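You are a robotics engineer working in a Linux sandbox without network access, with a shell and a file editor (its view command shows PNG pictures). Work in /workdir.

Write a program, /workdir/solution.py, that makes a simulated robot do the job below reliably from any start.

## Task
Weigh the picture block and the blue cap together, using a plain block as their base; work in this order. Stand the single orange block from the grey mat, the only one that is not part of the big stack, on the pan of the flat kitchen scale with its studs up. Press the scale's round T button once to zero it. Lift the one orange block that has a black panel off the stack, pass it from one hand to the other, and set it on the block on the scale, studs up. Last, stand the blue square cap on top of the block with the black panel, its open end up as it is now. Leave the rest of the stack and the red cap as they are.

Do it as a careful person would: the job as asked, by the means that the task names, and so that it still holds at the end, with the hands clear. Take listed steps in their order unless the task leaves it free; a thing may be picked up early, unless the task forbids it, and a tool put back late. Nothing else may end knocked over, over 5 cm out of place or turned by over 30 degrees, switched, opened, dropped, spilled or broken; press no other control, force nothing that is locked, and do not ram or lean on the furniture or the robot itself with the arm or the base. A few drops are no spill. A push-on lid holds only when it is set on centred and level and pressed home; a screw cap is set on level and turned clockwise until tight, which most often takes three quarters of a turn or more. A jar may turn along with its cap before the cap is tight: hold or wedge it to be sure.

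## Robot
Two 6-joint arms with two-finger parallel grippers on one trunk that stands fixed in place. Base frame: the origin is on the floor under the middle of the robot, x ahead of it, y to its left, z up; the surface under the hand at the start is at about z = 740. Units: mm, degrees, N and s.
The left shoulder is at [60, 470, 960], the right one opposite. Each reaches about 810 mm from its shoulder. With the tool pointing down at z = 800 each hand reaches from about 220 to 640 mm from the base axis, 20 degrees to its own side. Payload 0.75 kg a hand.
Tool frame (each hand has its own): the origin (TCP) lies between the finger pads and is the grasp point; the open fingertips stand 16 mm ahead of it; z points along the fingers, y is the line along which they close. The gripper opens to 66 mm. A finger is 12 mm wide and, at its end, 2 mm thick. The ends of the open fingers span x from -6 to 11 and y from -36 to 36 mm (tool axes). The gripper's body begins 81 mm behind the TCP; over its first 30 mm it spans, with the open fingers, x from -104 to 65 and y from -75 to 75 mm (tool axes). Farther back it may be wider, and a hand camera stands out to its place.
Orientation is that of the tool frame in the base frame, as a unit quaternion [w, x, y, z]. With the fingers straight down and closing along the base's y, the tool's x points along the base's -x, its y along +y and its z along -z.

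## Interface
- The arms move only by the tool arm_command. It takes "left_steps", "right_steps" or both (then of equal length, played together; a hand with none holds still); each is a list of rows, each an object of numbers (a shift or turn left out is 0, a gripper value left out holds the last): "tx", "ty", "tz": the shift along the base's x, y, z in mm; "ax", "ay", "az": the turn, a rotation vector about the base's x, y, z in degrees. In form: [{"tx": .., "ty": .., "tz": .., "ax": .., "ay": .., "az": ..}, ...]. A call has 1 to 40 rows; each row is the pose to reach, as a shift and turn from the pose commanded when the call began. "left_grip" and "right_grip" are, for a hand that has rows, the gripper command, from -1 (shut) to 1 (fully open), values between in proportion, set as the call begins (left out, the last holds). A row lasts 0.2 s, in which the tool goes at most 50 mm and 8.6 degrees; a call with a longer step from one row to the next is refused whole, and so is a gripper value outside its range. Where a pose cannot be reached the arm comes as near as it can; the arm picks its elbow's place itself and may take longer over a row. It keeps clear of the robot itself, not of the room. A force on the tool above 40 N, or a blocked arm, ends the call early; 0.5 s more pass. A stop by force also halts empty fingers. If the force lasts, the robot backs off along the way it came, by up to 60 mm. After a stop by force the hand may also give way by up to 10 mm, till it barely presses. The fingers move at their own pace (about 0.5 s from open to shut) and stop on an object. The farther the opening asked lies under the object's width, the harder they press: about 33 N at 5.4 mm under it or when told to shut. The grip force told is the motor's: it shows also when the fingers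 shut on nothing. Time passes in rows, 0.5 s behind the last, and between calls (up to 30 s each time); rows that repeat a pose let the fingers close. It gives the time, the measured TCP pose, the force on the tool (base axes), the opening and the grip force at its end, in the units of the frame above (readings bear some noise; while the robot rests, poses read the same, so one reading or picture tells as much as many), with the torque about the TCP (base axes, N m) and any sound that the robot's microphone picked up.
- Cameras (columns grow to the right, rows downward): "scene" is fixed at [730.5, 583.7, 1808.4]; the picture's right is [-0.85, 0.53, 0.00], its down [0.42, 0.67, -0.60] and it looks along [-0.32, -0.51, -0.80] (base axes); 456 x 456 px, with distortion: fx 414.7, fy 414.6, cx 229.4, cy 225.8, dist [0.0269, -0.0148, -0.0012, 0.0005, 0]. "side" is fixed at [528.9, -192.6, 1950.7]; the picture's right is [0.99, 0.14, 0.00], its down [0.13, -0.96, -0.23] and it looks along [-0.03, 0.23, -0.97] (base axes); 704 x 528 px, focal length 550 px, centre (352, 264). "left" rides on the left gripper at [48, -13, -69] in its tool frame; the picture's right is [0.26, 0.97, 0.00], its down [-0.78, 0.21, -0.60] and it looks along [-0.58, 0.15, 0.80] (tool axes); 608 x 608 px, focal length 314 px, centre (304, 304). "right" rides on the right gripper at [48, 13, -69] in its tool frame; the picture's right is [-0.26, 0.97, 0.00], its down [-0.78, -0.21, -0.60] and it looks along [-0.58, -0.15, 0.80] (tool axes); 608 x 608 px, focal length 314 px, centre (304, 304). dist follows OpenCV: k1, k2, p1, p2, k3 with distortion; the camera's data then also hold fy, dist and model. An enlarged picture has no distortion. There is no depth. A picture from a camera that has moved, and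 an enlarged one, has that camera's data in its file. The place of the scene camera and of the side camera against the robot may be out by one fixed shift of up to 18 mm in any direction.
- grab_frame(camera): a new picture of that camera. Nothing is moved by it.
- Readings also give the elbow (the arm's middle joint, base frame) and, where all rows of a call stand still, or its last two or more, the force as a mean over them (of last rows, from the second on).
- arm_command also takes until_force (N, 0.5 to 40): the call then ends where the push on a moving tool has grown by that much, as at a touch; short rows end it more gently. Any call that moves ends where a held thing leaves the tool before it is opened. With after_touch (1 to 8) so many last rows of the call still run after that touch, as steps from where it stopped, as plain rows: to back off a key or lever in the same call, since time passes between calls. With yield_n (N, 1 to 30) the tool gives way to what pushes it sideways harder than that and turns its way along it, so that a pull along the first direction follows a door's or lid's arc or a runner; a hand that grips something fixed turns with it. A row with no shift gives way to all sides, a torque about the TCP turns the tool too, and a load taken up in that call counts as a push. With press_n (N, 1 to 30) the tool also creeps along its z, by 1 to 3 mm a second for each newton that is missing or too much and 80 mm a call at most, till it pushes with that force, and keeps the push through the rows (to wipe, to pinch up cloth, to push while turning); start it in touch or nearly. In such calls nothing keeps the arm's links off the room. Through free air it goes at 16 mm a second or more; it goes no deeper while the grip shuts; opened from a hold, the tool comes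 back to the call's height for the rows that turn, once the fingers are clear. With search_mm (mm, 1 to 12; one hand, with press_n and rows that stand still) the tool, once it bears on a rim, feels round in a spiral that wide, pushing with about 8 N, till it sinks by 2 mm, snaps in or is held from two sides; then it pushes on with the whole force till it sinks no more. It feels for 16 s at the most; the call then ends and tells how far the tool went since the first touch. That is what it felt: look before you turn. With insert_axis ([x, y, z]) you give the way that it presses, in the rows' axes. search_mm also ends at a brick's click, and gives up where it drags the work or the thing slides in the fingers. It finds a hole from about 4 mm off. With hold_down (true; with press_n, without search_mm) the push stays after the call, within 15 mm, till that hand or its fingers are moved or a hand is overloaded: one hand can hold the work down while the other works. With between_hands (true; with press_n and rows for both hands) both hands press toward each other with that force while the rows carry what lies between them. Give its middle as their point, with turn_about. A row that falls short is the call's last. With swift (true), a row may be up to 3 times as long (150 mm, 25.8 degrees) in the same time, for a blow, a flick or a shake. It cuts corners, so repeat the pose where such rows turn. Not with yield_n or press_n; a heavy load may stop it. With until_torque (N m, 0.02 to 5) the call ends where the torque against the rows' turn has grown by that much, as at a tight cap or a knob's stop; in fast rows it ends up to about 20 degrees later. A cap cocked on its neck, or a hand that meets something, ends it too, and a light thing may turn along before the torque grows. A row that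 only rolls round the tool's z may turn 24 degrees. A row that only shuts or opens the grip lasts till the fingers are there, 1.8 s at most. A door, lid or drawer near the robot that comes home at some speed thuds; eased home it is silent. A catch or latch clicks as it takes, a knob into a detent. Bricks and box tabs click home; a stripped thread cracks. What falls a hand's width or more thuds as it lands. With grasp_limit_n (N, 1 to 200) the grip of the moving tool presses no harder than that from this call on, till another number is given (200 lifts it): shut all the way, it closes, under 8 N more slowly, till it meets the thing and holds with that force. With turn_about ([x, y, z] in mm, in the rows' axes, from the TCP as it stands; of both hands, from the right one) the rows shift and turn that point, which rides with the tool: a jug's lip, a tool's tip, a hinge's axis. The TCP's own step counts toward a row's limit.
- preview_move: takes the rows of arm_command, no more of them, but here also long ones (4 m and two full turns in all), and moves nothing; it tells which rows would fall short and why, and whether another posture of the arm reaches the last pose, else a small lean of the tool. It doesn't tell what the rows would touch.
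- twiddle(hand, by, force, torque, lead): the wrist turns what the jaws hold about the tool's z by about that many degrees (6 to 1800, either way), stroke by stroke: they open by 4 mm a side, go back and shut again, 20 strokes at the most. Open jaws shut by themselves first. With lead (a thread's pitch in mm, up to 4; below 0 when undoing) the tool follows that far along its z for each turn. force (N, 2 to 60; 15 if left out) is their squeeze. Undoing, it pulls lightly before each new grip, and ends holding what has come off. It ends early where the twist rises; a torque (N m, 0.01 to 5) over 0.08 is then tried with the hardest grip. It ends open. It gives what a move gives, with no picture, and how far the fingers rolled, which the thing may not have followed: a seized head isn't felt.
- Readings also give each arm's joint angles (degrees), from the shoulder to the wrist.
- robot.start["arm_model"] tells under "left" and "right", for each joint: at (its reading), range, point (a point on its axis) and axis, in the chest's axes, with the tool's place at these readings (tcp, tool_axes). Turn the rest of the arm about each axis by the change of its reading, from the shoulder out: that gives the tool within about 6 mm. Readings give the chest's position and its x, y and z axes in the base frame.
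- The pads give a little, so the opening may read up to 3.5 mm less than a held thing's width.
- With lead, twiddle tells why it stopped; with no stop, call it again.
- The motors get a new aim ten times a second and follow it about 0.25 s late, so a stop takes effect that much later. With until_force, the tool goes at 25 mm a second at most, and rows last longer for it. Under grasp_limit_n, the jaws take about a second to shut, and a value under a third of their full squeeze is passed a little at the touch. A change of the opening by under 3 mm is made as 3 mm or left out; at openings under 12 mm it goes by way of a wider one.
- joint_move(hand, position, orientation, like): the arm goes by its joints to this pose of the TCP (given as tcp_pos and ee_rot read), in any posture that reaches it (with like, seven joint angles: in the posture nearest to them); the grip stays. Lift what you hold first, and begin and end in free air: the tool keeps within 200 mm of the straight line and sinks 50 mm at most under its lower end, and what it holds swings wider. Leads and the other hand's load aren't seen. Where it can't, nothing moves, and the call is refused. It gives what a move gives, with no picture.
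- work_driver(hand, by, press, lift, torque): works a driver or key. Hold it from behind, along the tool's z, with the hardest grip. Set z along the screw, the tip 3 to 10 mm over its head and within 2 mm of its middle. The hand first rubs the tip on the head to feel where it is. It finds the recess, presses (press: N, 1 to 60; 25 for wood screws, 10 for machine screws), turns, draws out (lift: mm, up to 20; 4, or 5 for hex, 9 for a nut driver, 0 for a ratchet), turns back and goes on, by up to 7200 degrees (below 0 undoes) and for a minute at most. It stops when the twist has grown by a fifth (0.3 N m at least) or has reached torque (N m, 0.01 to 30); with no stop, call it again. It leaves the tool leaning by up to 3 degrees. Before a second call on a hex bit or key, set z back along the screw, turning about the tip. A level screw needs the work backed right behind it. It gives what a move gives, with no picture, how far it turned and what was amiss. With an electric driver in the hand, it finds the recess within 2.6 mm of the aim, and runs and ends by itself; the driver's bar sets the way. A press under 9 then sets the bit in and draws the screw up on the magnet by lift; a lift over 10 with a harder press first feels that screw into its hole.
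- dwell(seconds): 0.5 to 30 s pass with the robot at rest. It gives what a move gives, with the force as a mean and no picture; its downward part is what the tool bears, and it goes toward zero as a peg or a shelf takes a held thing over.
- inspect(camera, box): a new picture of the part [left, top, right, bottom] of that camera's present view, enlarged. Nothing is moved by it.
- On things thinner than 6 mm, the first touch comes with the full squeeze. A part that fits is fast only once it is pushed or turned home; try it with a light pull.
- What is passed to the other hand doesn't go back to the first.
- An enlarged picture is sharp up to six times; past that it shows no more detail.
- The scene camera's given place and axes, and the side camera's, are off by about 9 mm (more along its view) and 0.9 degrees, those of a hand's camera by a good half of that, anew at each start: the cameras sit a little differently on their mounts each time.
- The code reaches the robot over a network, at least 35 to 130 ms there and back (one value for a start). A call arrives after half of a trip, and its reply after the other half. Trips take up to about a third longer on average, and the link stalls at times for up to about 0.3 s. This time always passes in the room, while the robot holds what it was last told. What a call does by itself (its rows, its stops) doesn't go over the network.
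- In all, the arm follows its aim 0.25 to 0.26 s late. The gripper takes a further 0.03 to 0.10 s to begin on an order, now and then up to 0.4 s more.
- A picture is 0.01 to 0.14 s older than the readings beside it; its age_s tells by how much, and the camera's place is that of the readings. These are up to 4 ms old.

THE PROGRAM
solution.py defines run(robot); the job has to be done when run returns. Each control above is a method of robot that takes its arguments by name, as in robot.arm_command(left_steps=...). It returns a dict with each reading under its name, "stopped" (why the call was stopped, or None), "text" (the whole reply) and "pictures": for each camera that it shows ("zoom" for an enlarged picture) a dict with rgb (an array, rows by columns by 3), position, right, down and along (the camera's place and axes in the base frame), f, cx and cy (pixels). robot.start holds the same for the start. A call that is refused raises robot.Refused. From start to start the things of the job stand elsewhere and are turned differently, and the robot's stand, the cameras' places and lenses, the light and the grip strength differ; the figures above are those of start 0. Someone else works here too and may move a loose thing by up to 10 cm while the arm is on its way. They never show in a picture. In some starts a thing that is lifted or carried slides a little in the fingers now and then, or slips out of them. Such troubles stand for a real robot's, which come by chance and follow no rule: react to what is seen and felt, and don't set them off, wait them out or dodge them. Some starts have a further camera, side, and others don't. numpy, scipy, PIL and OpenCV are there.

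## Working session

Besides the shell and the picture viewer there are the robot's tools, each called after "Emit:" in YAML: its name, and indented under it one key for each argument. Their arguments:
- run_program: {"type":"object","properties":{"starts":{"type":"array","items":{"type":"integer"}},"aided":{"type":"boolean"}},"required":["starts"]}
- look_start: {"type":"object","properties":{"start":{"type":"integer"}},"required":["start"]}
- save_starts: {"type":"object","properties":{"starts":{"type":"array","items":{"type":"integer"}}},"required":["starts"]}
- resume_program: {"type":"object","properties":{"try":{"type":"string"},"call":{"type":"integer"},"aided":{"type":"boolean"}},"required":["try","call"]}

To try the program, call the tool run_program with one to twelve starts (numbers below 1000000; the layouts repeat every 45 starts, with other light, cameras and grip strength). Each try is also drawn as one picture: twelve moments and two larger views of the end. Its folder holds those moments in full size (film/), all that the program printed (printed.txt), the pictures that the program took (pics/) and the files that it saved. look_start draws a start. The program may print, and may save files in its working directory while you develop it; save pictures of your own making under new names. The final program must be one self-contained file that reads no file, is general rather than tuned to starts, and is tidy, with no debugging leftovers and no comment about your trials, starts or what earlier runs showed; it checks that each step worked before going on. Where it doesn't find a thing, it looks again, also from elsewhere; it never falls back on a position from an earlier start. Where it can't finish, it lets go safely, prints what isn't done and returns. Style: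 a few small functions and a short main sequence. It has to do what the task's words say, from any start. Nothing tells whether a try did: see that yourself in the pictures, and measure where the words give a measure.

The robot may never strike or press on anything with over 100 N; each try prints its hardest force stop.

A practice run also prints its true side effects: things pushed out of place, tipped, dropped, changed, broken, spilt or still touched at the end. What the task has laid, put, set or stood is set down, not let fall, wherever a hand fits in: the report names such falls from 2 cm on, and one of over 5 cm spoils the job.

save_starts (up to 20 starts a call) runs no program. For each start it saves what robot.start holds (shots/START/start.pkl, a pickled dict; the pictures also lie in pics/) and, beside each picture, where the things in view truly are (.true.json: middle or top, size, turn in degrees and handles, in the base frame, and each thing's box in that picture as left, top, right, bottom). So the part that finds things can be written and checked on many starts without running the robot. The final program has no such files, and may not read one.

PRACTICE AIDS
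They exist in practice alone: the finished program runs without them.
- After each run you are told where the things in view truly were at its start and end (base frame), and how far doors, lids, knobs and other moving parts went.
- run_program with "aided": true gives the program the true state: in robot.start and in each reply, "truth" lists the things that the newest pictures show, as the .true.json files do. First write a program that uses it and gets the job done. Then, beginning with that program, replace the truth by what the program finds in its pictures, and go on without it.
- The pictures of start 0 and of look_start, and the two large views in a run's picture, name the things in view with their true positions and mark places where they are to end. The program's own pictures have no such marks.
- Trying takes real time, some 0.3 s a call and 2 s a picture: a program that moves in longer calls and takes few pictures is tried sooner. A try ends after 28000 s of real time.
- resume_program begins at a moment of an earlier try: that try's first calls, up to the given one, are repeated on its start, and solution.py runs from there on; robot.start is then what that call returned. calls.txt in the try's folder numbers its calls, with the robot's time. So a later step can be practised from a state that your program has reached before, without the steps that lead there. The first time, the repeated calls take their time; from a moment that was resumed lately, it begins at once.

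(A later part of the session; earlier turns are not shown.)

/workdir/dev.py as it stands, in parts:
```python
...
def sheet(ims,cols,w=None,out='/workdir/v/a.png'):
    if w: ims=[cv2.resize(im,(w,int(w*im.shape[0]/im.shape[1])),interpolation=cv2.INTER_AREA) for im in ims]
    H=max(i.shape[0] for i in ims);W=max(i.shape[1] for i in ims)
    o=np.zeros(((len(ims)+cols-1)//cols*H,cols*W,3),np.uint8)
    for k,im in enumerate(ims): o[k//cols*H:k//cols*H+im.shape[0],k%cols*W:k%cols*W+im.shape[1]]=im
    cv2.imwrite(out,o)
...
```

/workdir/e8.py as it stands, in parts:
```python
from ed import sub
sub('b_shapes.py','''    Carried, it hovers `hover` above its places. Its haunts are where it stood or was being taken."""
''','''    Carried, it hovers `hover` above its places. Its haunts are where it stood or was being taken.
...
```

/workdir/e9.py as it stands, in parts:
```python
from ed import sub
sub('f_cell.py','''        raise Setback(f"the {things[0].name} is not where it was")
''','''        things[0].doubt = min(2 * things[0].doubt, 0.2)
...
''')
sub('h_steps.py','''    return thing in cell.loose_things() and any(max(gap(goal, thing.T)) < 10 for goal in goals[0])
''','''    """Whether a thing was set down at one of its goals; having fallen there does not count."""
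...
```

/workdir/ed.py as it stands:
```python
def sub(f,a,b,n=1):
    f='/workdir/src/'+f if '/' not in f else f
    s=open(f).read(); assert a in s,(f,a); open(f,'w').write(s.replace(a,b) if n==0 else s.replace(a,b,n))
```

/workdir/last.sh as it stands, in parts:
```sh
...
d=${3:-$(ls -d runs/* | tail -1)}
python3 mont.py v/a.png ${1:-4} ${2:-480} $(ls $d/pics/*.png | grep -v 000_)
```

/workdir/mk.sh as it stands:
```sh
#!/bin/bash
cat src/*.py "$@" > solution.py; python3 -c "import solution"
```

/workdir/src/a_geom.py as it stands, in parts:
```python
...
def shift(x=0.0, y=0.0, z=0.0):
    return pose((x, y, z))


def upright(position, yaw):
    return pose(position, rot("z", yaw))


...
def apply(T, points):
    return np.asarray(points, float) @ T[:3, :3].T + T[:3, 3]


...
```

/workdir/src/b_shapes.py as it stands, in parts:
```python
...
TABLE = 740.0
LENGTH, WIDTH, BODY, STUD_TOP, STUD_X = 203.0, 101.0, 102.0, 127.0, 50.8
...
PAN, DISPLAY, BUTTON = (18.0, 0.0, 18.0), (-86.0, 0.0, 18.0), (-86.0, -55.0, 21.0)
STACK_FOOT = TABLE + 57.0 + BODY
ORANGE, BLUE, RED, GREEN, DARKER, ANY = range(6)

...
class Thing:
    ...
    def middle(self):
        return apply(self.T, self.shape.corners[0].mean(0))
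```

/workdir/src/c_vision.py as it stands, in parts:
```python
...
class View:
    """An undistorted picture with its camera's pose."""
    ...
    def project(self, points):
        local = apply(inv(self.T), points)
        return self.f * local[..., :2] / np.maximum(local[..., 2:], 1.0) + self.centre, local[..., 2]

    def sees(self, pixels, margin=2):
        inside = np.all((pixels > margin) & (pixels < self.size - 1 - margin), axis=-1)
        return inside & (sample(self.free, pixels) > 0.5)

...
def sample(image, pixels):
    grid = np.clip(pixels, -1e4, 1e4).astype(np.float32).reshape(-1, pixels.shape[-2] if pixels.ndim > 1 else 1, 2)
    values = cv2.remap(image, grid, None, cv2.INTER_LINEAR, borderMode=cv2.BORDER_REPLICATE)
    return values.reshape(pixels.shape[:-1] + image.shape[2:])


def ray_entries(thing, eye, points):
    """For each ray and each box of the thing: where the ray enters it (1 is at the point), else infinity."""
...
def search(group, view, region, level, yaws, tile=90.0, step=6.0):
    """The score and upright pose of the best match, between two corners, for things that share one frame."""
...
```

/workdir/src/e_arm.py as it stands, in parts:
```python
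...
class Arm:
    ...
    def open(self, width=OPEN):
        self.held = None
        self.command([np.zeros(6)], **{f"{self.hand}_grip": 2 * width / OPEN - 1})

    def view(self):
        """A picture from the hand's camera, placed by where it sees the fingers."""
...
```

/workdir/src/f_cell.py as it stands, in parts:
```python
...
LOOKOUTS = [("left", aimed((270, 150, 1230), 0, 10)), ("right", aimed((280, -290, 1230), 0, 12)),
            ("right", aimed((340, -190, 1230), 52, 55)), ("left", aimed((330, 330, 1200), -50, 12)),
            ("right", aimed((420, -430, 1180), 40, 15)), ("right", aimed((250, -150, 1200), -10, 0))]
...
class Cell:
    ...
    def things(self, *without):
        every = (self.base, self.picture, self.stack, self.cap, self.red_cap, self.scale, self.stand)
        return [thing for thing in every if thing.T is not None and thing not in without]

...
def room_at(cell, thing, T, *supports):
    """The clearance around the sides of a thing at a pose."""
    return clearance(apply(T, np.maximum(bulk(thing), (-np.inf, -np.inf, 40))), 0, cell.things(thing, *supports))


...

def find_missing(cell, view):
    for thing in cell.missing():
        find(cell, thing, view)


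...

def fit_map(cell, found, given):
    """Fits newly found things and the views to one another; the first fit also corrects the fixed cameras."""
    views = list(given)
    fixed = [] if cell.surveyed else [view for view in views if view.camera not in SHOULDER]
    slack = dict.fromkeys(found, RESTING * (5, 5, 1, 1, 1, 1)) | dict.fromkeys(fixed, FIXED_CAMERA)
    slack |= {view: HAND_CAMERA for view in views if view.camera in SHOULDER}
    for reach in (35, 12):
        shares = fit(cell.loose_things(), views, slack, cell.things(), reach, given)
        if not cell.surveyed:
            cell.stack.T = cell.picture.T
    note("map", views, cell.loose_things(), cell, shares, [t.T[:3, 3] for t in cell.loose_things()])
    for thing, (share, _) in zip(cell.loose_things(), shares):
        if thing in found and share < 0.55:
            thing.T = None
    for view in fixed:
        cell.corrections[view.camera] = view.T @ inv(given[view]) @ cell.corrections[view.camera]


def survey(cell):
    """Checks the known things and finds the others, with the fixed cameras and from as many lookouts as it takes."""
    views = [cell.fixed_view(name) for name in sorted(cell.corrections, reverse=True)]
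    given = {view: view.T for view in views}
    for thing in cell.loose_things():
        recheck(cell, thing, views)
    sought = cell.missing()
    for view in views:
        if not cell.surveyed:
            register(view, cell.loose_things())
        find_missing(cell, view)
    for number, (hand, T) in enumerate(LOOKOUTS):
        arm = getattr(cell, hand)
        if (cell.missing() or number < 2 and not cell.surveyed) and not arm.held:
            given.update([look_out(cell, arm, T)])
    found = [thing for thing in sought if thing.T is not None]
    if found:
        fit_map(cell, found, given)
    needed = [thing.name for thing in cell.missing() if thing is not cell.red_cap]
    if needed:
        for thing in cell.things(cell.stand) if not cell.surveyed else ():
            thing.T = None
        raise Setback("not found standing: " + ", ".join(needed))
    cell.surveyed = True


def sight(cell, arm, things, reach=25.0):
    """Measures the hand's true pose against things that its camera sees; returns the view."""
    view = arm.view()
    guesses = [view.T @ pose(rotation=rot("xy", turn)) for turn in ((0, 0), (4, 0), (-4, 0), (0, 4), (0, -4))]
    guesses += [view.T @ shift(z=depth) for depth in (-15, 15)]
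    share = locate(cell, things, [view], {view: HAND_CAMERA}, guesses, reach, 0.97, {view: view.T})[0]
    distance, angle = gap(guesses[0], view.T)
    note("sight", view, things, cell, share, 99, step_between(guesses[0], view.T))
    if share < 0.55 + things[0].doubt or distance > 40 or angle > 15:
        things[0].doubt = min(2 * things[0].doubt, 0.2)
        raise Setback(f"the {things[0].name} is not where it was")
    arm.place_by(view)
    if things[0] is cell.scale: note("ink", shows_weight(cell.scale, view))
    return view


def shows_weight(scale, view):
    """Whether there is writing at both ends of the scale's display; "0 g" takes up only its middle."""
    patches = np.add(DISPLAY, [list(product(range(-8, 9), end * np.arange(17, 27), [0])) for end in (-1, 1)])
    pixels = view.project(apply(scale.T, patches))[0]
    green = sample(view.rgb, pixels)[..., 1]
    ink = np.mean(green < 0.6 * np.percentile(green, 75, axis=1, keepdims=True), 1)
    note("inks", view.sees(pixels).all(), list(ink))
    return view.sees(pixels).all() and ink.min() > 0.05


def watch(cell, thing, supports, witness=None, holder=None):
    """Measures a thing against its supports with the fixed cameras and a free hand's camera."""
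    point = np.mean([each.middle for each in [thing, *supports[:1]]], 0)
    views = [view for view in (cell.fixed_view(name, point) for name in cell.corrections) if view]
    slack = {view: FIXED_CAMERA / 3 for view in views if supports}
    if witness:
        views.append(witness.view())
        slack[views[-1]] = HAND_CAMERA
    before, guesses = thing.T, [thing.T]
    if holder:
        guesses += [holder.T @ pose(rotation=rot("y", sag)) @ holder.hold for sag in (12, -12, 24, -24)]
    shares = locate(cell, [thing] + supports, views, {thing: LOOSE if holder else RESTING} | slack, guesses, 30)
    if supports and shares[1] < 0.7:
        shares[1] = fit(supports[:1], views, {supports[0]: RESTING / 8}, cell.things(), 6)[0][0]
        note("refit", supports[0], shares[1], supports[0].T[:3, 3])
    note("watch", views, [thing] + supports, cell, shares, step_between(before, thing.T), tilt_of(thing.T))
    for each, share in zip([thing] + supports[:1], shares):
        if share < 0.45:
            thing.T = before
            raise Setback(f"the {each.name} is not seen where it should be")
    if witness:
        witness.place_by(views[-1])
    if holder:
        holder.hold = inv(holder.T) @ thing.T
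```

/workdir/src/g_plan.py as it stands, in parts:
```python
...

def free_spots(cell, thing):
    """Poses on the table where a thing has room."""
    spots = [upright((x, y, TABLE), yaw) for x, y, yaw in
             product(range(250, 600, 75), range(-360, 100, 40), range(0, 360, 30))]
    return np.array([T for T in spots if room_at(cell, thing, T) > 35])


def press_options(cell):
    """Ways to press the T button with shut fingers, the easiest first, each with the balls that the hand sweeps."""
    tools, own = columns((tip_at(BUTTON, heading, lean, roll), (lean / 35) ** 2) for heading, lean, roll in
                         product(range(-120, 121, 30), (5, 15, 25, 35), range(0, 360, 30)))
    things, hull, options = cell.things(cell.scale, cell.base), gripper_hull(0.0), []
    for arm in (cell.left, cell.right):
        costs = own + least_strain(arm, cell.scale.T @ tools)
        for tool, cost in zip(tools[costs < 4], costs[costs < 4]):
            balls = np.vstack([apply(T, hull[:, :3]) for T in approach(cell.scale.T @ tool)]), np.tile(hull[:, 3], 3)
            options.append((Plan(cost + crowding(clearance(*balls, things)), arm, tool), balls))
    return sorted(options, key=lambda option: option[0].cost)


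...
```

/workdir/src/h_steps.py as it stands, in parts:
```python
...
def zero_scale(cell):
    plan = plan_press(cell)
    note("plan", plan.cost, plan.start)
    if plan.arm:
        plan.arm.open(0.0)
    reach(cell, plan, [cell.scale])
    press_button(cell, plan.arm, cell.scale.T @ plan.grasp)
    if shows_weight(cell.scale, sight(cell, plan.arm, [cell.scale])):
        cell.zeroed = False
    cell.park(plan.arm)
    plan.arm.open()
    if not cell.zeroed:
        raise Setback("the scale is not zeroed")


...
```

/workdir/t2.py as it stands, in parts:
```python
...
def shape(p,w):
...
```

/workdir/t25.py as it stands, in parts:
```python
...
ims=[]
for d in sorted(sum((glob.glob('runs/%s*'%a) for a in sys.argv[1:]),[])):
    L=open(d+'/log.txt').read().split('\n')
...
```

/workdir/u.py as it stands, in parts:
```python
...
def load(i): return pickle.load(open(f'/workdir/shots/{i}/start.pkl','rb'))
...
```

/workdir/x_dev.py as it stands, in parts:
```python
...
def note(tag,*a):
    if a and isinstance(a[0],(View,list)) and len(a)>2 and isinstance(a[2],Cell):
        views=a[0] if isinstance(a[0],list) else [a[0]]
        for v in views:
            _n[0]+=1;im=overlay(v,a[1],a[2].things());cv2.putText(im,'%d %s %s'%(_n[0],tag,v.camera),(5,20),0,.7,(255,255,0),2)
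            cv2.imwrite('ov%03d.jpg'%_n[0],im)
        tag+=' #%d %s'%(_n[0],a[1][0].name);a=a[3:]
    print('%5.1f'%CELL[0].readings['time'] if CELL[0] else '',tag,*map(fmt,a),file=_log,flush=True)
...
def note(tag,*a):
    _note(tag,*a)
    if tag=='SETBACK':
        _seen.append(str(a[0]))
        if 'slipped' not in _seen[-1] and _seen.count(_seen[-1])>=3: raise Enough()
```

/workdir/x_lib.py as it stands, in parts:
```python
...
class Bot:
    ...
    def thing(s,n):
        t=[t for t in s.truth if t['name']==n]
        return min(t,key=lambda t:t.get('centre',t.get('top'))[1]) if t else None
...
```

View /workdir/runs/059_start37/film.png

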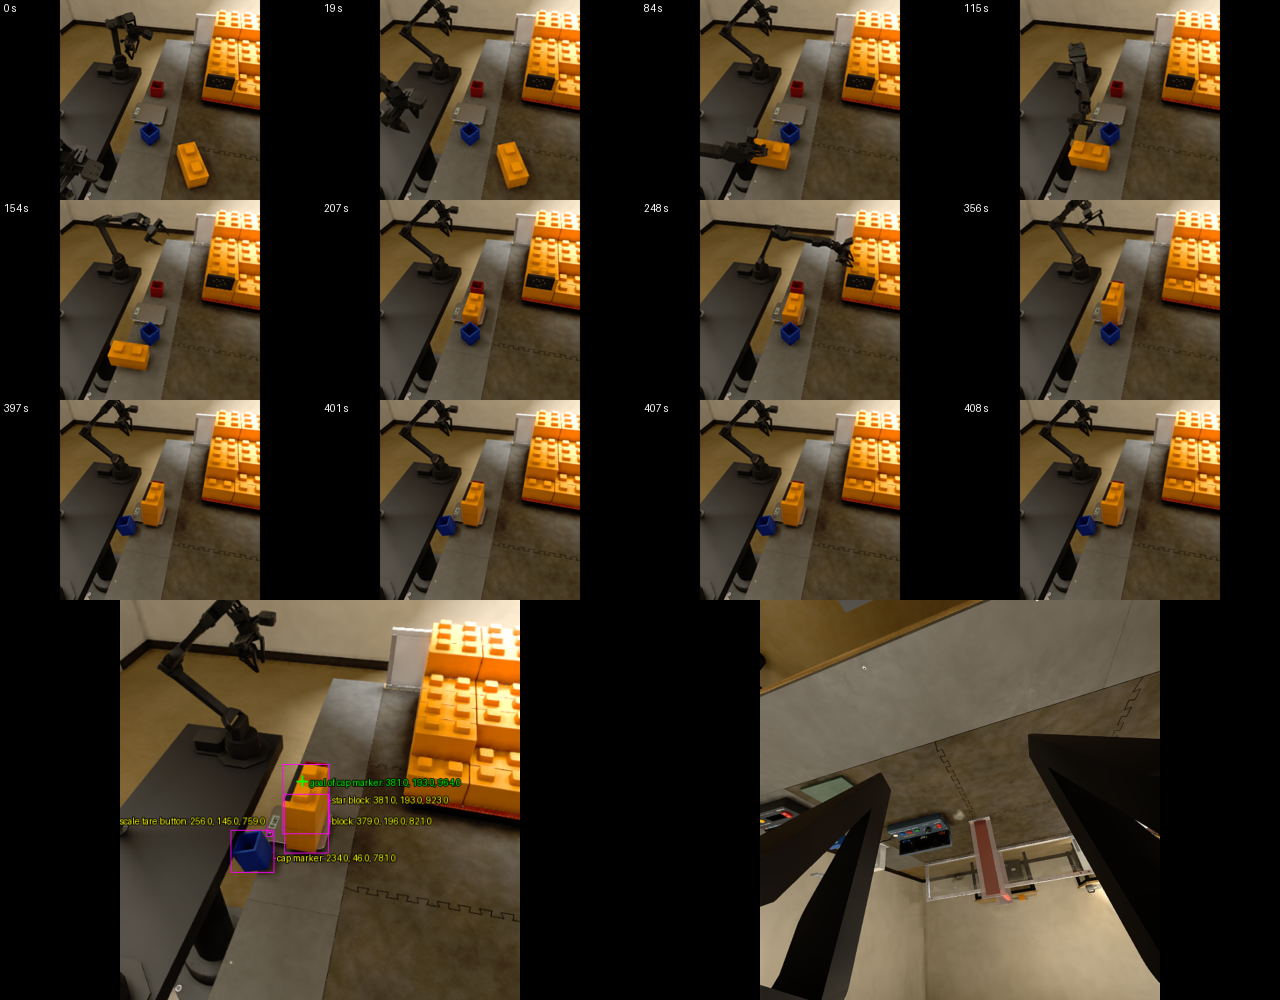

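```bash
cd /workdir; ls runs/059_start37 runs/059_start37/pics | tr '\n' ' ' | cut -c1-3500; echo; tail -150 runs/059_start37/calls.txt | cut -c1-130 | head -100
```

```text
runs/059_start37: calls.txt film film.png pics printed.txt solution.py  runs/059_start37/pics: 000_left.json 000_left.png 000_right.json 000_right.png 000_scene.json 000_scene.png 000_side.json 000_side.png 005_side.json 005_side.png 007_scene.json 007_scene.png 011_left.json 011_left.png 016_right.json 016_right.png 021_right.json 021_right.png 028_right.json 028_right.png 043_zoom.json 043_zoom.png 044_zoom.json 044_zoom.png 047_zoom.json 047_zoom.png 048_zoom.json 048_zoom.png 052_zoom.json 052_zoom.png 053_zoom.json 053_zoom.png 060_zoom.json 060_zoom.png 061_zoom.json 061_zoom.png 063_zoom.json 063_zoom.png 064_zoom.json 064_zoom.png 070_zoom.json 070_zoom.png 071_zoom.json 071_zoom.png 075_zoom.json 075_zoom.png 076_zoom.json 076_zoom.png 080_left.json 080_left.png 085_left.json 085_left.png 105_side.json 105_side.png 106_scene.json 106_scene.png 111_left.json 111_left.png 115_left.json 115_left.png 130_zoom.json 130_zoom.png 131_zoom.json 131_zoom.png 139_right.json 139_right.png 140_zoom.json 140_zoom.png 141_zoom.json 141_zoom.png 142_right.json 142_right.png 149_zoom.json 149_zoom.png 150_zoom.json 150_zoom.png 151_right.json 151_right.png 153_zoom.json 153_zoom.png 154_zoom.json 154_zoom.png 155_right.json 155_right.png 160_zoom.json 160_zoom.png 161_zoom.json 161_zoom.png 162_right.json 162_right.png 169_zoom.json 169_zoom.png 170_zoom.json 170_zoom.png 171_side.json 171_side.png 172_scene.json 172_scene.png 176_left.json 176_left.png 179_left.json 179_left.png 198_left.json 198_left.png 202_side.json 202_side.png 203_scene.json 203_scene.png 206_left.json 206_left.png 211_left.json 211_left.png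 223_zoom.json 223_zoom.png 224_zoom.json 224_zoom.png 227_zoom.json 227_zoom.png 228_zoom.json 228_zoom.png 234_zoom.json 234_zoom.png 235_zoom.json 235_zoom.png 238_right.json 238_right.png 244_right.json 244_right.png 263_zoom.json 263_zoom.png 264_zoom.json 264_zoom.png 268_left.json 268_left.png 269_zoom.json 269_zoom.png 270_zoom.json 270_zoom.png 271_left.json 271_left.png 277_zoom.json 277_zoom.png 278_zoom.json 278_zoom.png 279_left.json 279_left.png 286_zoom.json 286_zoom.png 287_zoom.json 287_zoom.png 288_left.json 288_left.png 290_zoom.json 290_zoom.png 291_zoom.json 291_zoom.png 292_left.json 292_left.png 297_zoom.json 297_zoom.png 298_zoom.json 298_zoom.png 299_left.json 299_left.png 304_zoom.json 304_zoom.png 305_zoom.json 305_zoom.png 306_side.json 306_side.png 307_scene.json 307_scene.png 313_left.json 313_left.png 318_left.json 318_left.png 331_zoom.json 331_zoom.png 332_zoom.json 332_zoom.png 334_zoom.json 334_zoom.png 335_zoom.json 335_zoom.png 341_zoom.json 341_zoom.png 342_zoom.json 342_zoom.png 345_zoom.json 345_zoom.png 346_zoom.json 346_zoom.png 348_zoom.json 348_zoom.png 349_zoom.json 349_zoom.png 354_zoom.json 354_zoom.png 355_zoom.json 355_zoom.png 360_side.json 360_side.png 361_scene.json 361_scene.png 362_side.json 362_side.png 363_scene.json 363_scene.png 364_side.json 364_side.png 365_scene.json 365_scene.png 366_side.json 366_side.png 367_scene.json 367_scene.png 368_side.json 368_side.png 369_scene.json 369_scene.png 370_side.json 370_side.png 371_scene.json 371_scene.png 372_side.json 372_side.png 373_scene.json 373_scene.png 374_side.json 374_side.png 375_scene.json 375_scene.png 376_side.json 376_side.png 377_scene.json 377_scene.png 378_side.json 378_side.png 379_scene.json 379_scene.png 380_side.json 380_side.png 381_scene.json 381_scene.png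 382_side.json 382_side.png 383_scene.json 383_scene.png

205 264.5 s arm_command
206 265.2 s arm_command
207 266.0 s arm_command
208 266.9 s arm_command
209 267.0 s inspect
210 267.0 s inspect
211 269.0 s joint_move
212 270.8 s joint_move
213 270.8 s grab_frame
214 272.2 s arm_command
215 272.9 s arm_command
216 273.7 s arm_command
217 274.4 s arm_command
218 275.2 s arm_command
219 275.2 s grab_frame
220 276.0 s arm_command
221 276.8 s arm_command
222 277.5 s arm_command
223 278.3 s arm_command
224 279.0 s arm_command
225 280.6 s arm_command
226 281.3 s arm_command
227 282.1 s arm_command
228 282.8 s arm_command
229 284.3 s arm_command
230 285.2 s arm_command
231 286.4 s arm_command
232 287.9 s arm_command
233 289.4 s joint_move
234 290.9 s joint_move
235 294.2 s arm_command
236 294.3 s inspect
237 294.3 s inspect
238 299.2 s arm_command
239 300.6 s joint_move
240 302.1 s joint_move
241 302.1 s grab_frame
242 302.2 s inspect
243 302.3 s inspect
244 302.3 s grab_frame
245 303.5 s arm_command
246 304.2 s arm_command
247 305.0 s arm_command
248 305.7 s arm_command
249 306.5 s arm_command
250 306.5 s inspect
251 306.6 s inspect
252 306.6 s grab_frame
253 307.6 s arm_command
254 308.5 s arm_command
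255 309.2 s arm_command
256 310.2 s arm_command
257 310.9 s arm_command
258 311.0 s inspect
259 311.0 s inspect
260 311.1 s grab_frame
261 313.4 s arm_command
262 313.5 s inspect
263 313.5 s inspect
264 313.6 s grab_frame
265 314.6 s arm_command
266 315.5 s arm_command
267 316.6 s arm_command
268 318.2 s arm_command
269 318.2 s inspect
270 318.3 s inspect
271 318.4 s grab_frame
272 320.0 s joint_move
273 321.4 s joint_move
274 323.1 s joint_move
275 324.8 s joint_move
276 324.8 s inspect
277 324.9 s inspect
278 325.1 s grab_frame
279 325.1 s grab_frame
280 356.5 s joint_move
281 357.9 s joint_move
282 359.3 s joint_move
283 361.0 s joint_move
284 361.0 s grab_frame
285 362.4 s arm_command
286 363.4 s arm_command
287 364.2 s arm_command
288 364.9 s arm_command
289 365.0 s grab_frame
290 365.8 s arm_command
291 366.5 s arm_command
292 367.3 s arm_command
293 368.0 s arm_command
294 368.8 s arm_command
295 370.3 s arm_command
296 371.1 s arm_command
297 371.8 s arm_command
298 372.6 s arm_command
299 373.7 s arm_command
300 375.5 s arm_command
301 375.5 s inspect
302 375.6 s inspect
303 379.2 s arm_command
304 379.2 s inspect
```

```bash
cd /workdir && cat u.py; cat > t30.py <<'E'
from dev import *
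import json
def pic(path):
    d=json.load(open(path+'.json'));d['rgb']=cv2.imread(path+'.png')[:,:,::-1];return d
def ortho(v,z=740):
    X,Y=np.meshgrid(np.arange(50,950,2.),np.arange(750,-750,-2.))
    px=v.project(np.stack([X,Y,X*0+z],-1))[0].astype(np.float32)
    im=cv2.remap(v.rgb,px,None,cv2.INTER_LINEAR)[:,:,::-1].clip(0,255).astype(np.uint8).copy()
    for x in range(100,950,100):
        for y in range(-700,750,100): cv2.circle(im,((x-50)//2,(750-y)//2),2 if x!=200 and y else 3,(0,255,0) if x!=200 and y else (0,0,255),-1)
    return im
if __name__=='__main__':
    print(json.load(open('runs/059_start37/pics/005_side.json')).keys())
    ims=[ortho(View(pic(p),'x')) for p in sys.argv[1:]]
    sheet(ims,len(ims))
E
python3 t30.py runs/059_start37/pics/005_side runs/059_start39/pics/000_side runs/059_start36/pics/000_side
```

```text
import pickle,json,glob,numpy as np,cv2
def load(i): return pickle.load(open(f'/workdir/shots/{i}/start.pkl','rb'))
def truth(i):
    out=[]
    for f in glob.glob(f'/workdir/shots/{i}/pics/*.true.json'):
        for t in json.load(open(f))['things']:
            t=dict(t); t.pop('box',None)
            if t not in out: out.append(t)
    T={}
    pan=[t for t in out if t['name']=='scale pan'][0]; T['pan']=pan
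    for t in out:
        if t['name']=='block' and t['centre'][2]<850: T['block']=t
        if t['name']=='star block': T['star']=t
        if t['name']=='cap marker':
            red=abs(t['centre'][1]-pan['top'][1]-220)<3
            T['red' if red else 'blue']=t
    return T
def loadpic(f):
    p=json.load(open(f.replace('.png','.json')))
    p={k:(np.array(v) if isinstance(v,list) else v) for k,v in p.items()}
    p['rgb']=cv2.imread(f)[:,:,::-1].copy()
    return p
def ray(p,u,v):
    x,y=(u-p['cx'])/p['f'],(v-p['cy'])/p.get('fy',p['f'])
    if 'dist' in p: x,y=cv2.undistortPoints(np.array([[[x,y]]],float),np.eye(3),np.array(p['dist']))[0,0]
    d=p['along']+x*p['right']+y*p['down']; return d/np.linalg.norm(d)
def tri(obs):
    A=np.zeros((3,3));b=np.zeros(3)
    for p,u,v in obs:
        d=ray(p,u,v);M=np.eye(3)-np.outer(d,d);A+=M;b+=M@p['position']
    return np.linalg.solve(A,b)
def onz(p,u,v,z):
    d=ray(p,u,v);return p['position']+d*(z-p['position'][2])/d[2]
dict_keys(['position', 'right', 'down', 'along', 'f', 'cx', 'cy', 'age_s'])
```

View /workdir/v/a.png

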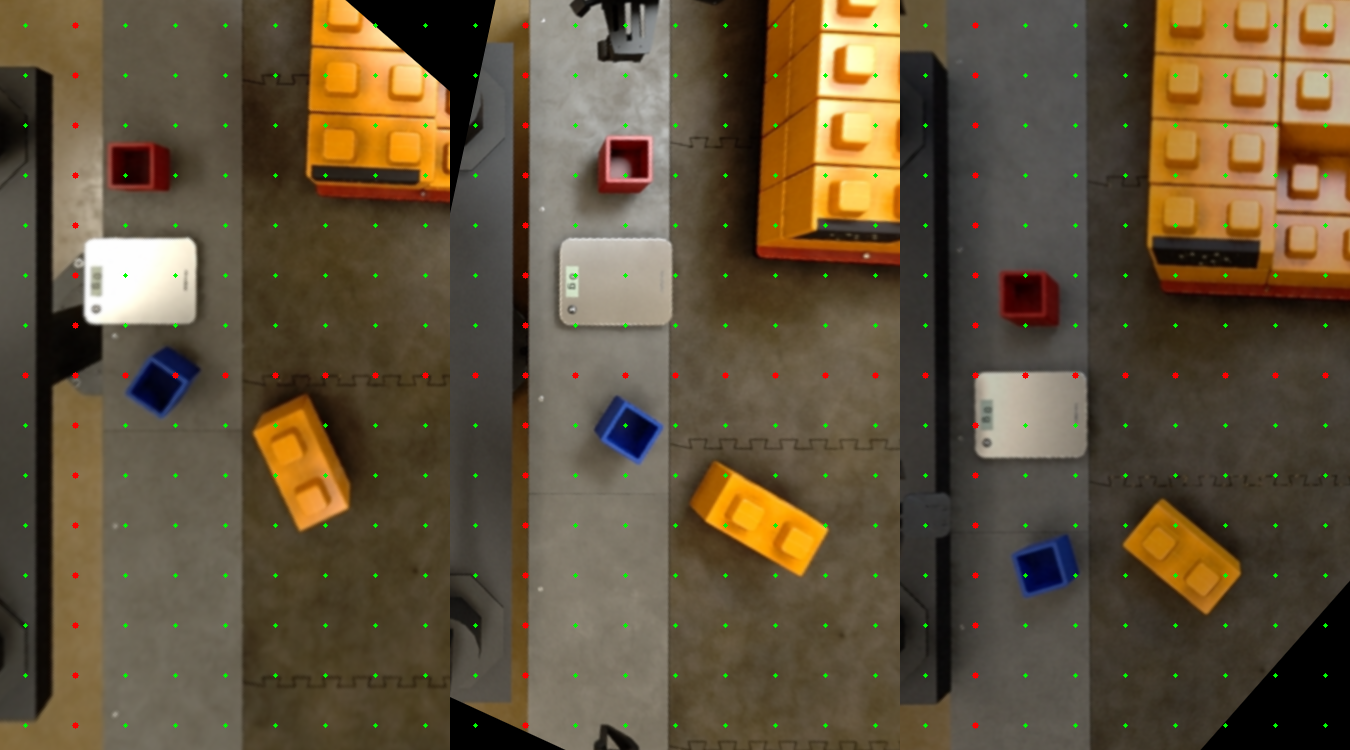

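```bash
cd /workdir && python3 - <<'E'
from ed import sub
sub('b_shapes.py','STACK_FOOT = TABLE + 57.0 + BODY\n','STACK_FOOT, STACK_FROM_EDGE = TABLE + 57.0 + BODY, 540.0\n')
s=open('src/g_plan.py').read()
a=s.index('def free_spots');b=s.index('def press_options')
s=s[:a]+'''def free_spots(cell, thing):
    """Poses where a thing has room and stands wholly on the table, which ends short of the robot's stand."""
    edge = cell.stack.T[0, 3] - STACK_FROM_EDGE
    spots = [upright((x, y, TABLE), yaw) for x, y, yaw in
             product(np.arange(max(250, edge + 75), 600, 75), range(-360, 100, 40), range(0, 360, 30))]
    return np.array([T for T in spots if apply(T, thing.shape.corners[0])[:, 0].min() > edge + 15
                     and room_at(cell, thing, T) > 35])


'''+s[b:]
open('src/g_plan.py','w').write(s)
sub('f_cell.py','''def fit_map(cell, found, given):
    """Fits newly found things and the views to one another; the first fit also corrects the fixed cameras."""
    views = list(given)
''','''def fit_map(cell, sought, given):
    """Fits newly found things and the views to one another; the first fit also corrects the fixed cameras."""
    views, found = list(given), [thing for thing in sought if thing.T is not None]
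    if not found:
        return
''')
sub('f_cell.py','''        find_missing(cell, view)
    for number, (hand, T) in enumerate(LOOKOUTS):''','''        find_missing(cell, view)
    if cell.surveyed:
        fit_map(cell, sought, given)
    for number, (hand, T) in enumerate(LOOKOUTS):''')
sub('f_cell.py','''    found = [thing for thing in sought if thing.T is not None]
    if found:
        fit_map(cell, found, given)
    needed''','''    fit_map(cell, sought, given)
    needed''')
E
cat > t31.py <<'E'
# the hand picture after the press: the last hand picture before the third pair of whole fixed pictures that follows a shut-finger view
import glob,sys,cv2,numpy as np,re
from dev import *
from u import loadpic
ims=[]
for d in sorted(sum((glob.glob('runs/%s*'%a) for a in sys.argv[1:]),[])):
    fs=sorted(glob.glob(d+'/pics/*.png'));kind=''.join('h' if re.search('left|right',f[-12:]) else 'z' if 'zoom' in f else 'F' for f in fs)
    ms=[m for m in re.finditer('(?<=F)hhh(?=F)',kind)]
    for m in ms:
        f=fs[m.end()-1];im=cv2.resize(cv2.imread(f)[:330],(304,165),interpolation=cv2.INTER_AREA)
        cv2.putText(im,d[5:].replace('start','')+' '+f.split('/')[-1][:3],(3,160),0,.5,(0,255,255),1);ims.append(im)
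sheet(ims,5);print(len(ims))
E
python3 t31.py 058 059; ./mk.sh x_dev.py
```

```text
12
```

View /workdir/v/a.png

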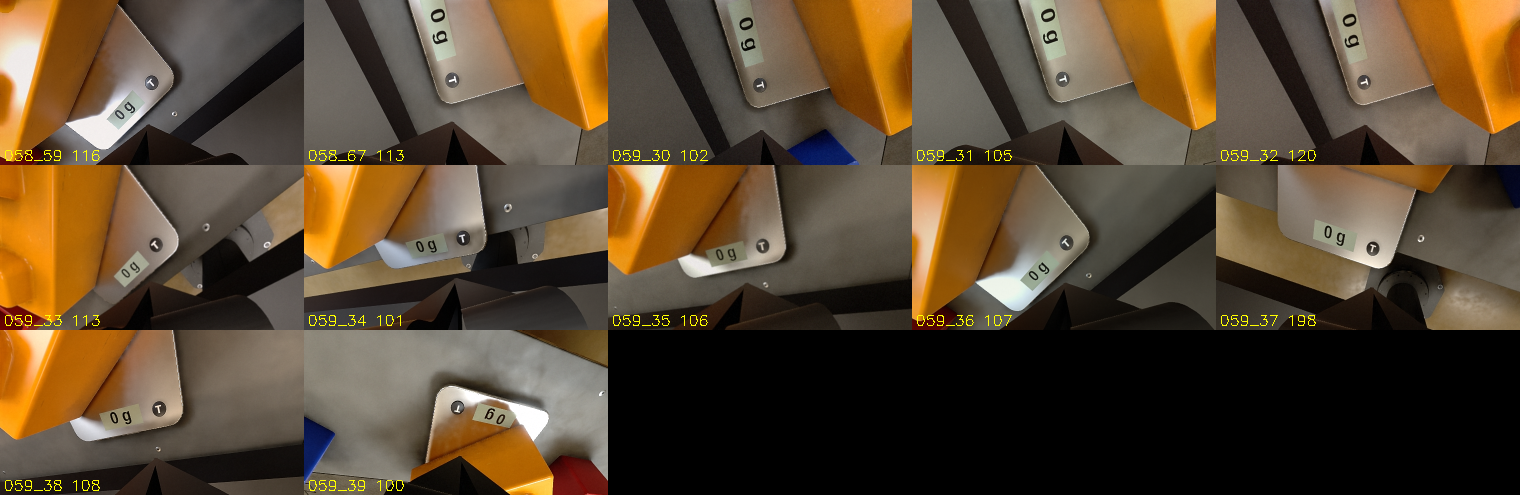

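```bash
cd /workdir && python3 - <<'E'
from ed import sub
s=open('src/f_cell.py').read()
a=s.index('def shows_weight');b=s.index('def watch')
s=s[:a]+'''def shows_weight(cell, view):
    """Whether writing is in plain sight at both ends of the scale's display; "0 g" takes up only its middle."""
    ends = [list(product(range(-8, 9), end * np.arange(17, 27), [0])) for end in (-1, 1)]
    points = apply(cell.scale.T @ shift(*DISPLAY), ends)
    pixels = view.project(points)[0]
    light = sample(view.rgb, pixels).max(-1)
    ink = np.mean(light < 0.6 * np.percentile(light, 75, axis=1, keepdims=True), 1)
    hidden = ray_entries(cell.base, view.T[:3, 3], np.vstack(points) + (6, 0, 0)).min() < 1
    note("inks", view.sees(pixels).all(), hidden, list(ink))
    return view.sees(pixels).all() and not hidden and ink.min() > 0.05


'''+s[b:]
open('src/f_cell.py','w').write(s)
sub('f_cell.py','''    if things[0] is cell.scale: note("ink", shows_weight(cell.scale, view))
''','''    if things[0] is cell.scale and cell.base.T[2, 3] > 750: note("ink", shows_weight(cell, view))
''')
sub('h_steps.py','shows_weight(cell.scale, sight','shows_weight(cell, sight')
E
./mk.sh x_dev.py
```

```text
(no output)
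```

Emit:
run_program:
  starts: [37,82,127,172,33,39,32,79]
  aided: true

```text
start 37: the program ran to its end; ended at 494 s after 462 calls; force stops 0; side effects: none; picture: runs/060_start37/film.png
truly, at the start (base frame, mm): block middle [666.0, -138.0, 803.0], turned -155.0 degrees; scale pan top [360.0, 200.0, 758.0], turned -90.0 degrees; scale tare button middle [256.0, 145.0, 759.0], slid to -0.0 (shut 0.0, open 2.0); star block middle [794.0, 433.0, 962.0], turned -93.0 degrees; cap marker middle [399.0, 11.0, 787.0], turned -124.0 degrees
truly, at the end (base frame, mm): block middle [378.0, 197.0, 821.0], turned 180.0 degrees; scale tare button middle [256.0, 145.0, 759.0], slid to -0.0 (shut 0.0, open 2.0); star block middle [376.0, 195.0, 923.0], turned 180.0 degrees; cap marker middle [377.0, 196.0, 1034.0], turned -91.0 degrees
truly, parts that move: scale tare button slides from 0 (shut) to 2 (open) mm: -0 at the start, -0 to 2 on the way, -0 at the end
Setback: the picture block slipped out of the left hand
Setback: the picture block slipped out of the left hand
Setback: the blue cap is not where it was

start 82: the program ran to its end; ended at 435 s after 413 calls; force stops 0; side effects: none; picture: runs/060_start82/film.png
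truly, at the start (base frame, mm): block middle [666.0, -138.0, 803.0], turned -155.0 degrees; scale pan top [360.0, 200.0, 758.0], turned -90.0 degrees; scale tare button middle [256.0, 145.0, 759.0], slid to -0.0 (shut 0.0, open 2.0); star block middle [794.0, 433.0, 962.0], turned -93.0 degrees; cap marker middle [399.0, 11.0, 787.0], turned -124.0 degrees
truly, at the end (base frame, mm): block middle [378.0, 197.0, 821.0], turned 179.0 degrees; scale tare button middle [256.0, 145.0, 759.0], slid to -0.0 (shut 0.0, open 2.0); star block middle [379.0, 195.0, 923.0], turned 179.0 degrees; cap marker middle [378.0, 195.0, 1034.0], turned -166.0 degrees
truly, parts that move: scale tare button slides from 0 (shut) to 2 (open) mm: -0 at the start, -0 to 2 on the way, -0 at the end
Setback: the blue cap is not where it was

start 127: the program ran to its end; ended at 132 s after 113 calls; force stops 9, the hardest at 40 N; side effects: block moved is still touched; picture: runs/060_start127/film.png
truly, at the start (base frame, mm): block middle [666.0, -138.0, 803.0], turned -155.0 degrees; scale pan top [360.0, 200.0, 758.0], turned -90.0 degrees; scale tare button middle [256.0, 145.0, 759.0], slid to -0.0 (shut 0.0, open 2.0); star block middle [794.0, 433.0, 962.0], turned -93.0 degrees; cap marker middle [399.0, 11.0, 787.0], turned -124.0 degrees
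truly, at the end (base frame, mm): block middle [371.0, 185.0, 879.0], turned -140.0 degrees; scale pan top [360.0, 200.0, 758.0], turned -90.0 degrees; scale tare button middle [256.0, 145.0, 759.0], slid to -0.0 (shut 0.0, open 2.0); star block middle [794.0, 433.0, 962.0], turned -93.0 degrees; cap marker middle [399.0, 11.0, 787.0], turned -124.0 degrees; scale middle [342.0, 200.0, 749.0], turned -90.0 degrees; cap marker middle [352.0, 420.0, 787.0], turned -90.0 degrees
truly, parts that move: scale tare button slides from 0 (shut) to 2 (open) mm: -0 at the start, -0 to -0 on the way, -0 at the end
Setback: the right arm was stopped: stopped in row 2 (right hand): the force on the tool passed its limit at 40 N (the readings are from after the stop); the commanded pose is now the measured one
Setback: the right arm was stopped: stopped in row 5 (right hand): the force on the tool passed its limit at 40 N (the readings are from after the stop); the commanded pose is now the measured one
Setback: the right arm was stopped: stopped in row 6 (right hand): the force on the tool passed its limit at 40 N (the readings are from after the stop); the commanded pose is now the measured one
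Setback: the right arm was stopped: stopped in row 7 (right hand): the force on the tool passed its limit at 40 N (the readings are from after the stop); the commanded pose is now the measured one
Setback: the right arm was stopped: stopped in row 7 (right hand): the force on the tool passed its limit at 40 N (the readings are from after the stop); the commanded pose is now the measured one
Setback: the right arm was stopped: stopped in row 8 (right hand): the force on the tool passed its limit at 40 N (the readings are from after the stop); the commanded pose is now the measured one
Setback: the right arm was stopped: stopped in row 6 (right hand): the force on the tool passed its limit at 40 N (the readings are from after the stop); the commanded pose is now the measured one
Setback: the right arm was stopped: stopped in row 8 (right hand): the force on the tool passed its limit at 40 N (the readings are from after the stop); the commanded pose is now the measured one
CRASH ck, true_brief(cell.robot))
    ~~~~^^^^^^^^^^^^^^^^^^^^^^^^^^^^^^^^^^^^^^^^^^^^
  File "solution.py", line 1696, in note
    if 'slipped' not in _seen[-1] and _seen.count(_seen[-1])>=3: raise Enough()
                                                                 ^^^^^^^^^^^^^^
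<run_path>.Enough

start 172: the program ran to its end; ended at 453 s after 412 calls; force stops 0; side effects: none; picture: runs/060_start172/film.png
truly, at the start (base frame, mm): block middle [666.0, -138.0, 803.0], turned -155.0 degrees; scale pan top [360.0, 200.0, 758.0], turned -90.0 degrees; scale tare button middle [256.0, 145.0, 759.0], slid to -0.0 (shut 0.0, open 2.0); star block middle [794.0, 433.0, 962.0], turned -93.0 degrees; cap marker middle [399.0, 11.0, 787.0], turned -124.0 degrees
truly, at the end (base frame, mm): block middle [376.0, 198.0, 821.0], turned -180.0 degrees; scale tare button middle [256.0, 145.0, 759.0], slid to -0.0 (shut 0.0, open 2.0); star block middle [376.0, 196.0, 923.0], turned -180.0 degrees; cap marker middle [377.0, 198.0, 1034.0], turned -105.0 degrees
truly, parts that move: scale tare button slides from 0 (shut) to 2 (open) mm: -0 at the start, -0 to 2 on the way, -0 at the end
Setback: the picture block slipped out of the left hand

start 33: the program ran to its end; ended at 302 s after 293 calls; force stops 0; side effects: none; picture: runs/060_start33/film.png
truly, at the start (base frame, mm): block middle [584.0, -202.0, 803.0], turned -142.0 degrees; scale pan top [367.0, 50.0, 758.0], turned -90.0 degrees; scale tare button middle [263.0, -5.0, 759.0], slid to -0.0 (shut 0.0, open 2.0); star block middle [744.0, 283.0, 962.0], turned -93.0 degrees; cap marker middle [305.0, -275.0, 787.0], turned -120.0 degrees; cap marker middle [359.0, 270.0, 787.0], turned -90.0 degrees
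truly, at the end (base frame, mm): block middle [368.0, 48.0, 821.0], turned -160.0 degrees; scale tare button middle [263.0, -5.0, 759.0], slid to -0.0 (shut 0.0, open 2.0); star block middle [371.0, 46.0, 923.0], turned -160.0 degrees; cap marker middle [371.0, 43.0, 1034.0], turned -10.0 degrees
truly, parts that move: scale tare button slides from 0 (shut) to 2 (open) mm: -0 at the start, -0 to 2 on the way, -0 at the end
Setback: not found standing: picture block

start 39: the program ran to its end; ended at 285 s after 273 calls; force stops 0; side effects: none; picture: runs/060_start39/film.png
truly, at the start (base frame, mm): block middle [641.0, -276.0, 803.0], turned -120.0 degrees; scale pan top [398.0, 171.0, 758.0], turned -90.0 degrees; scale tare button middle [294.0, 116.0, 759.0], slid to -0.0 (shut 0.0, open 2.0); star block middle [744.0, 283.0, 962.0], turned -93.0 degrees; cap marker middle [397.0, -111.0, 787.0], turned 147.0 degrees; cap marker middle [390.0, 391.0, 787.0], turned -90.0 degrees
truly, at the end (base frame, mm): block middle [398.0, 170.0, 821.0], turned -140.0 degrees; scale tare button middle [294.0, 116.0, 759.0], slid to -0.0 (shut 0.0, open 2.0); star block middle [398.0, 170.0, 923.0], turned -140.0 degrees; cap marker middle [395.0, 168.0, 1034.0], turned 114.0 degrees
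truly, parts that move: scale tare button slides from 0 (shut) to 2 (open) mm: -0 at the start, -0 to 2 on the way, -0 at the end

start 32: the program ran to its end; ended at 408 s after 400 calls; force stops 0; side effects: none; picture: runs/060_start32/film.png
truly, at the start (base frame, mm): block middle [589.0, -314.0, 803.0], turned -32.0 degrees; scale pan top [348.0, 119.0, 758.0], turned -90.0 degrees; scale tare button middle [244.0, 64.0, 759.0], slid to -0.0 (shut 0.0, open 2.0); star block middle [694.0, 183.0, 962.0], turned -93.0 degrees; cap marker middle [357.0, -180.0, 787.0], turned -12.0 degrees; cap marker middle [340.0, 339.0, 787.0], turned -90.0 degrees
truly, at the end (base frame, mm): block middle [345.0, 114.0, 821.0], turned 18.0 degrees; scale tare button middle [244.0, 64.0, 759.0], slid to -0.0 (shut 0.0, open 2.0); star block middle [347.0, 113.0, 923.0], turned -161.0 degrees; cap marker middle [345.0, 111.0, 1034.0], turned -72.0 degrees
truly, parts that move: scale tare button slides from 0 (shut) to 2 (open) mm: -0 at the start, -0 to 2 on the way, -0 at the end

start 79: the program ran to its end; ended at 331 s after 299 calls; force stops 0; side effects: none; picture: runs/060_start79/film.png
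truly, at the start (base frame, mm): block middle [683.0, -210.0, 803.0], turned -80.0 degrees; scale pan top [322.0, 50.0, 758.0], turned -90.0 degrees; star block middle [744.0, 283.0, 962.0], turned -93.0 degrees; cap marker middle [250.0, -201.0, 787.0], turned -84.0 degrees; cap marker middle [314.0, 270.0, 787.0], turned -90.0 degrees
truly, at the end (base frame, mm): block middle [340.0, 51.0, 821.0], turned 20.0 degrees; scale tare button middle [218.0, -5.0, 759.0], slid to -0.0 (shut 0.0, open 2.0); star block middle [341.0, 50.0, 923.0], turned -160.0 degrees; cap marker middle [338.0, 49.0, 1034.0], turned -131.0 degrees
truly, parts that move: scale tare button slides from 0 (shut) to 2 (open) mm: -0 at the start, -0 to 2 on the way, -0 at the end
Setback: the plain block slipped out of the right hand
```

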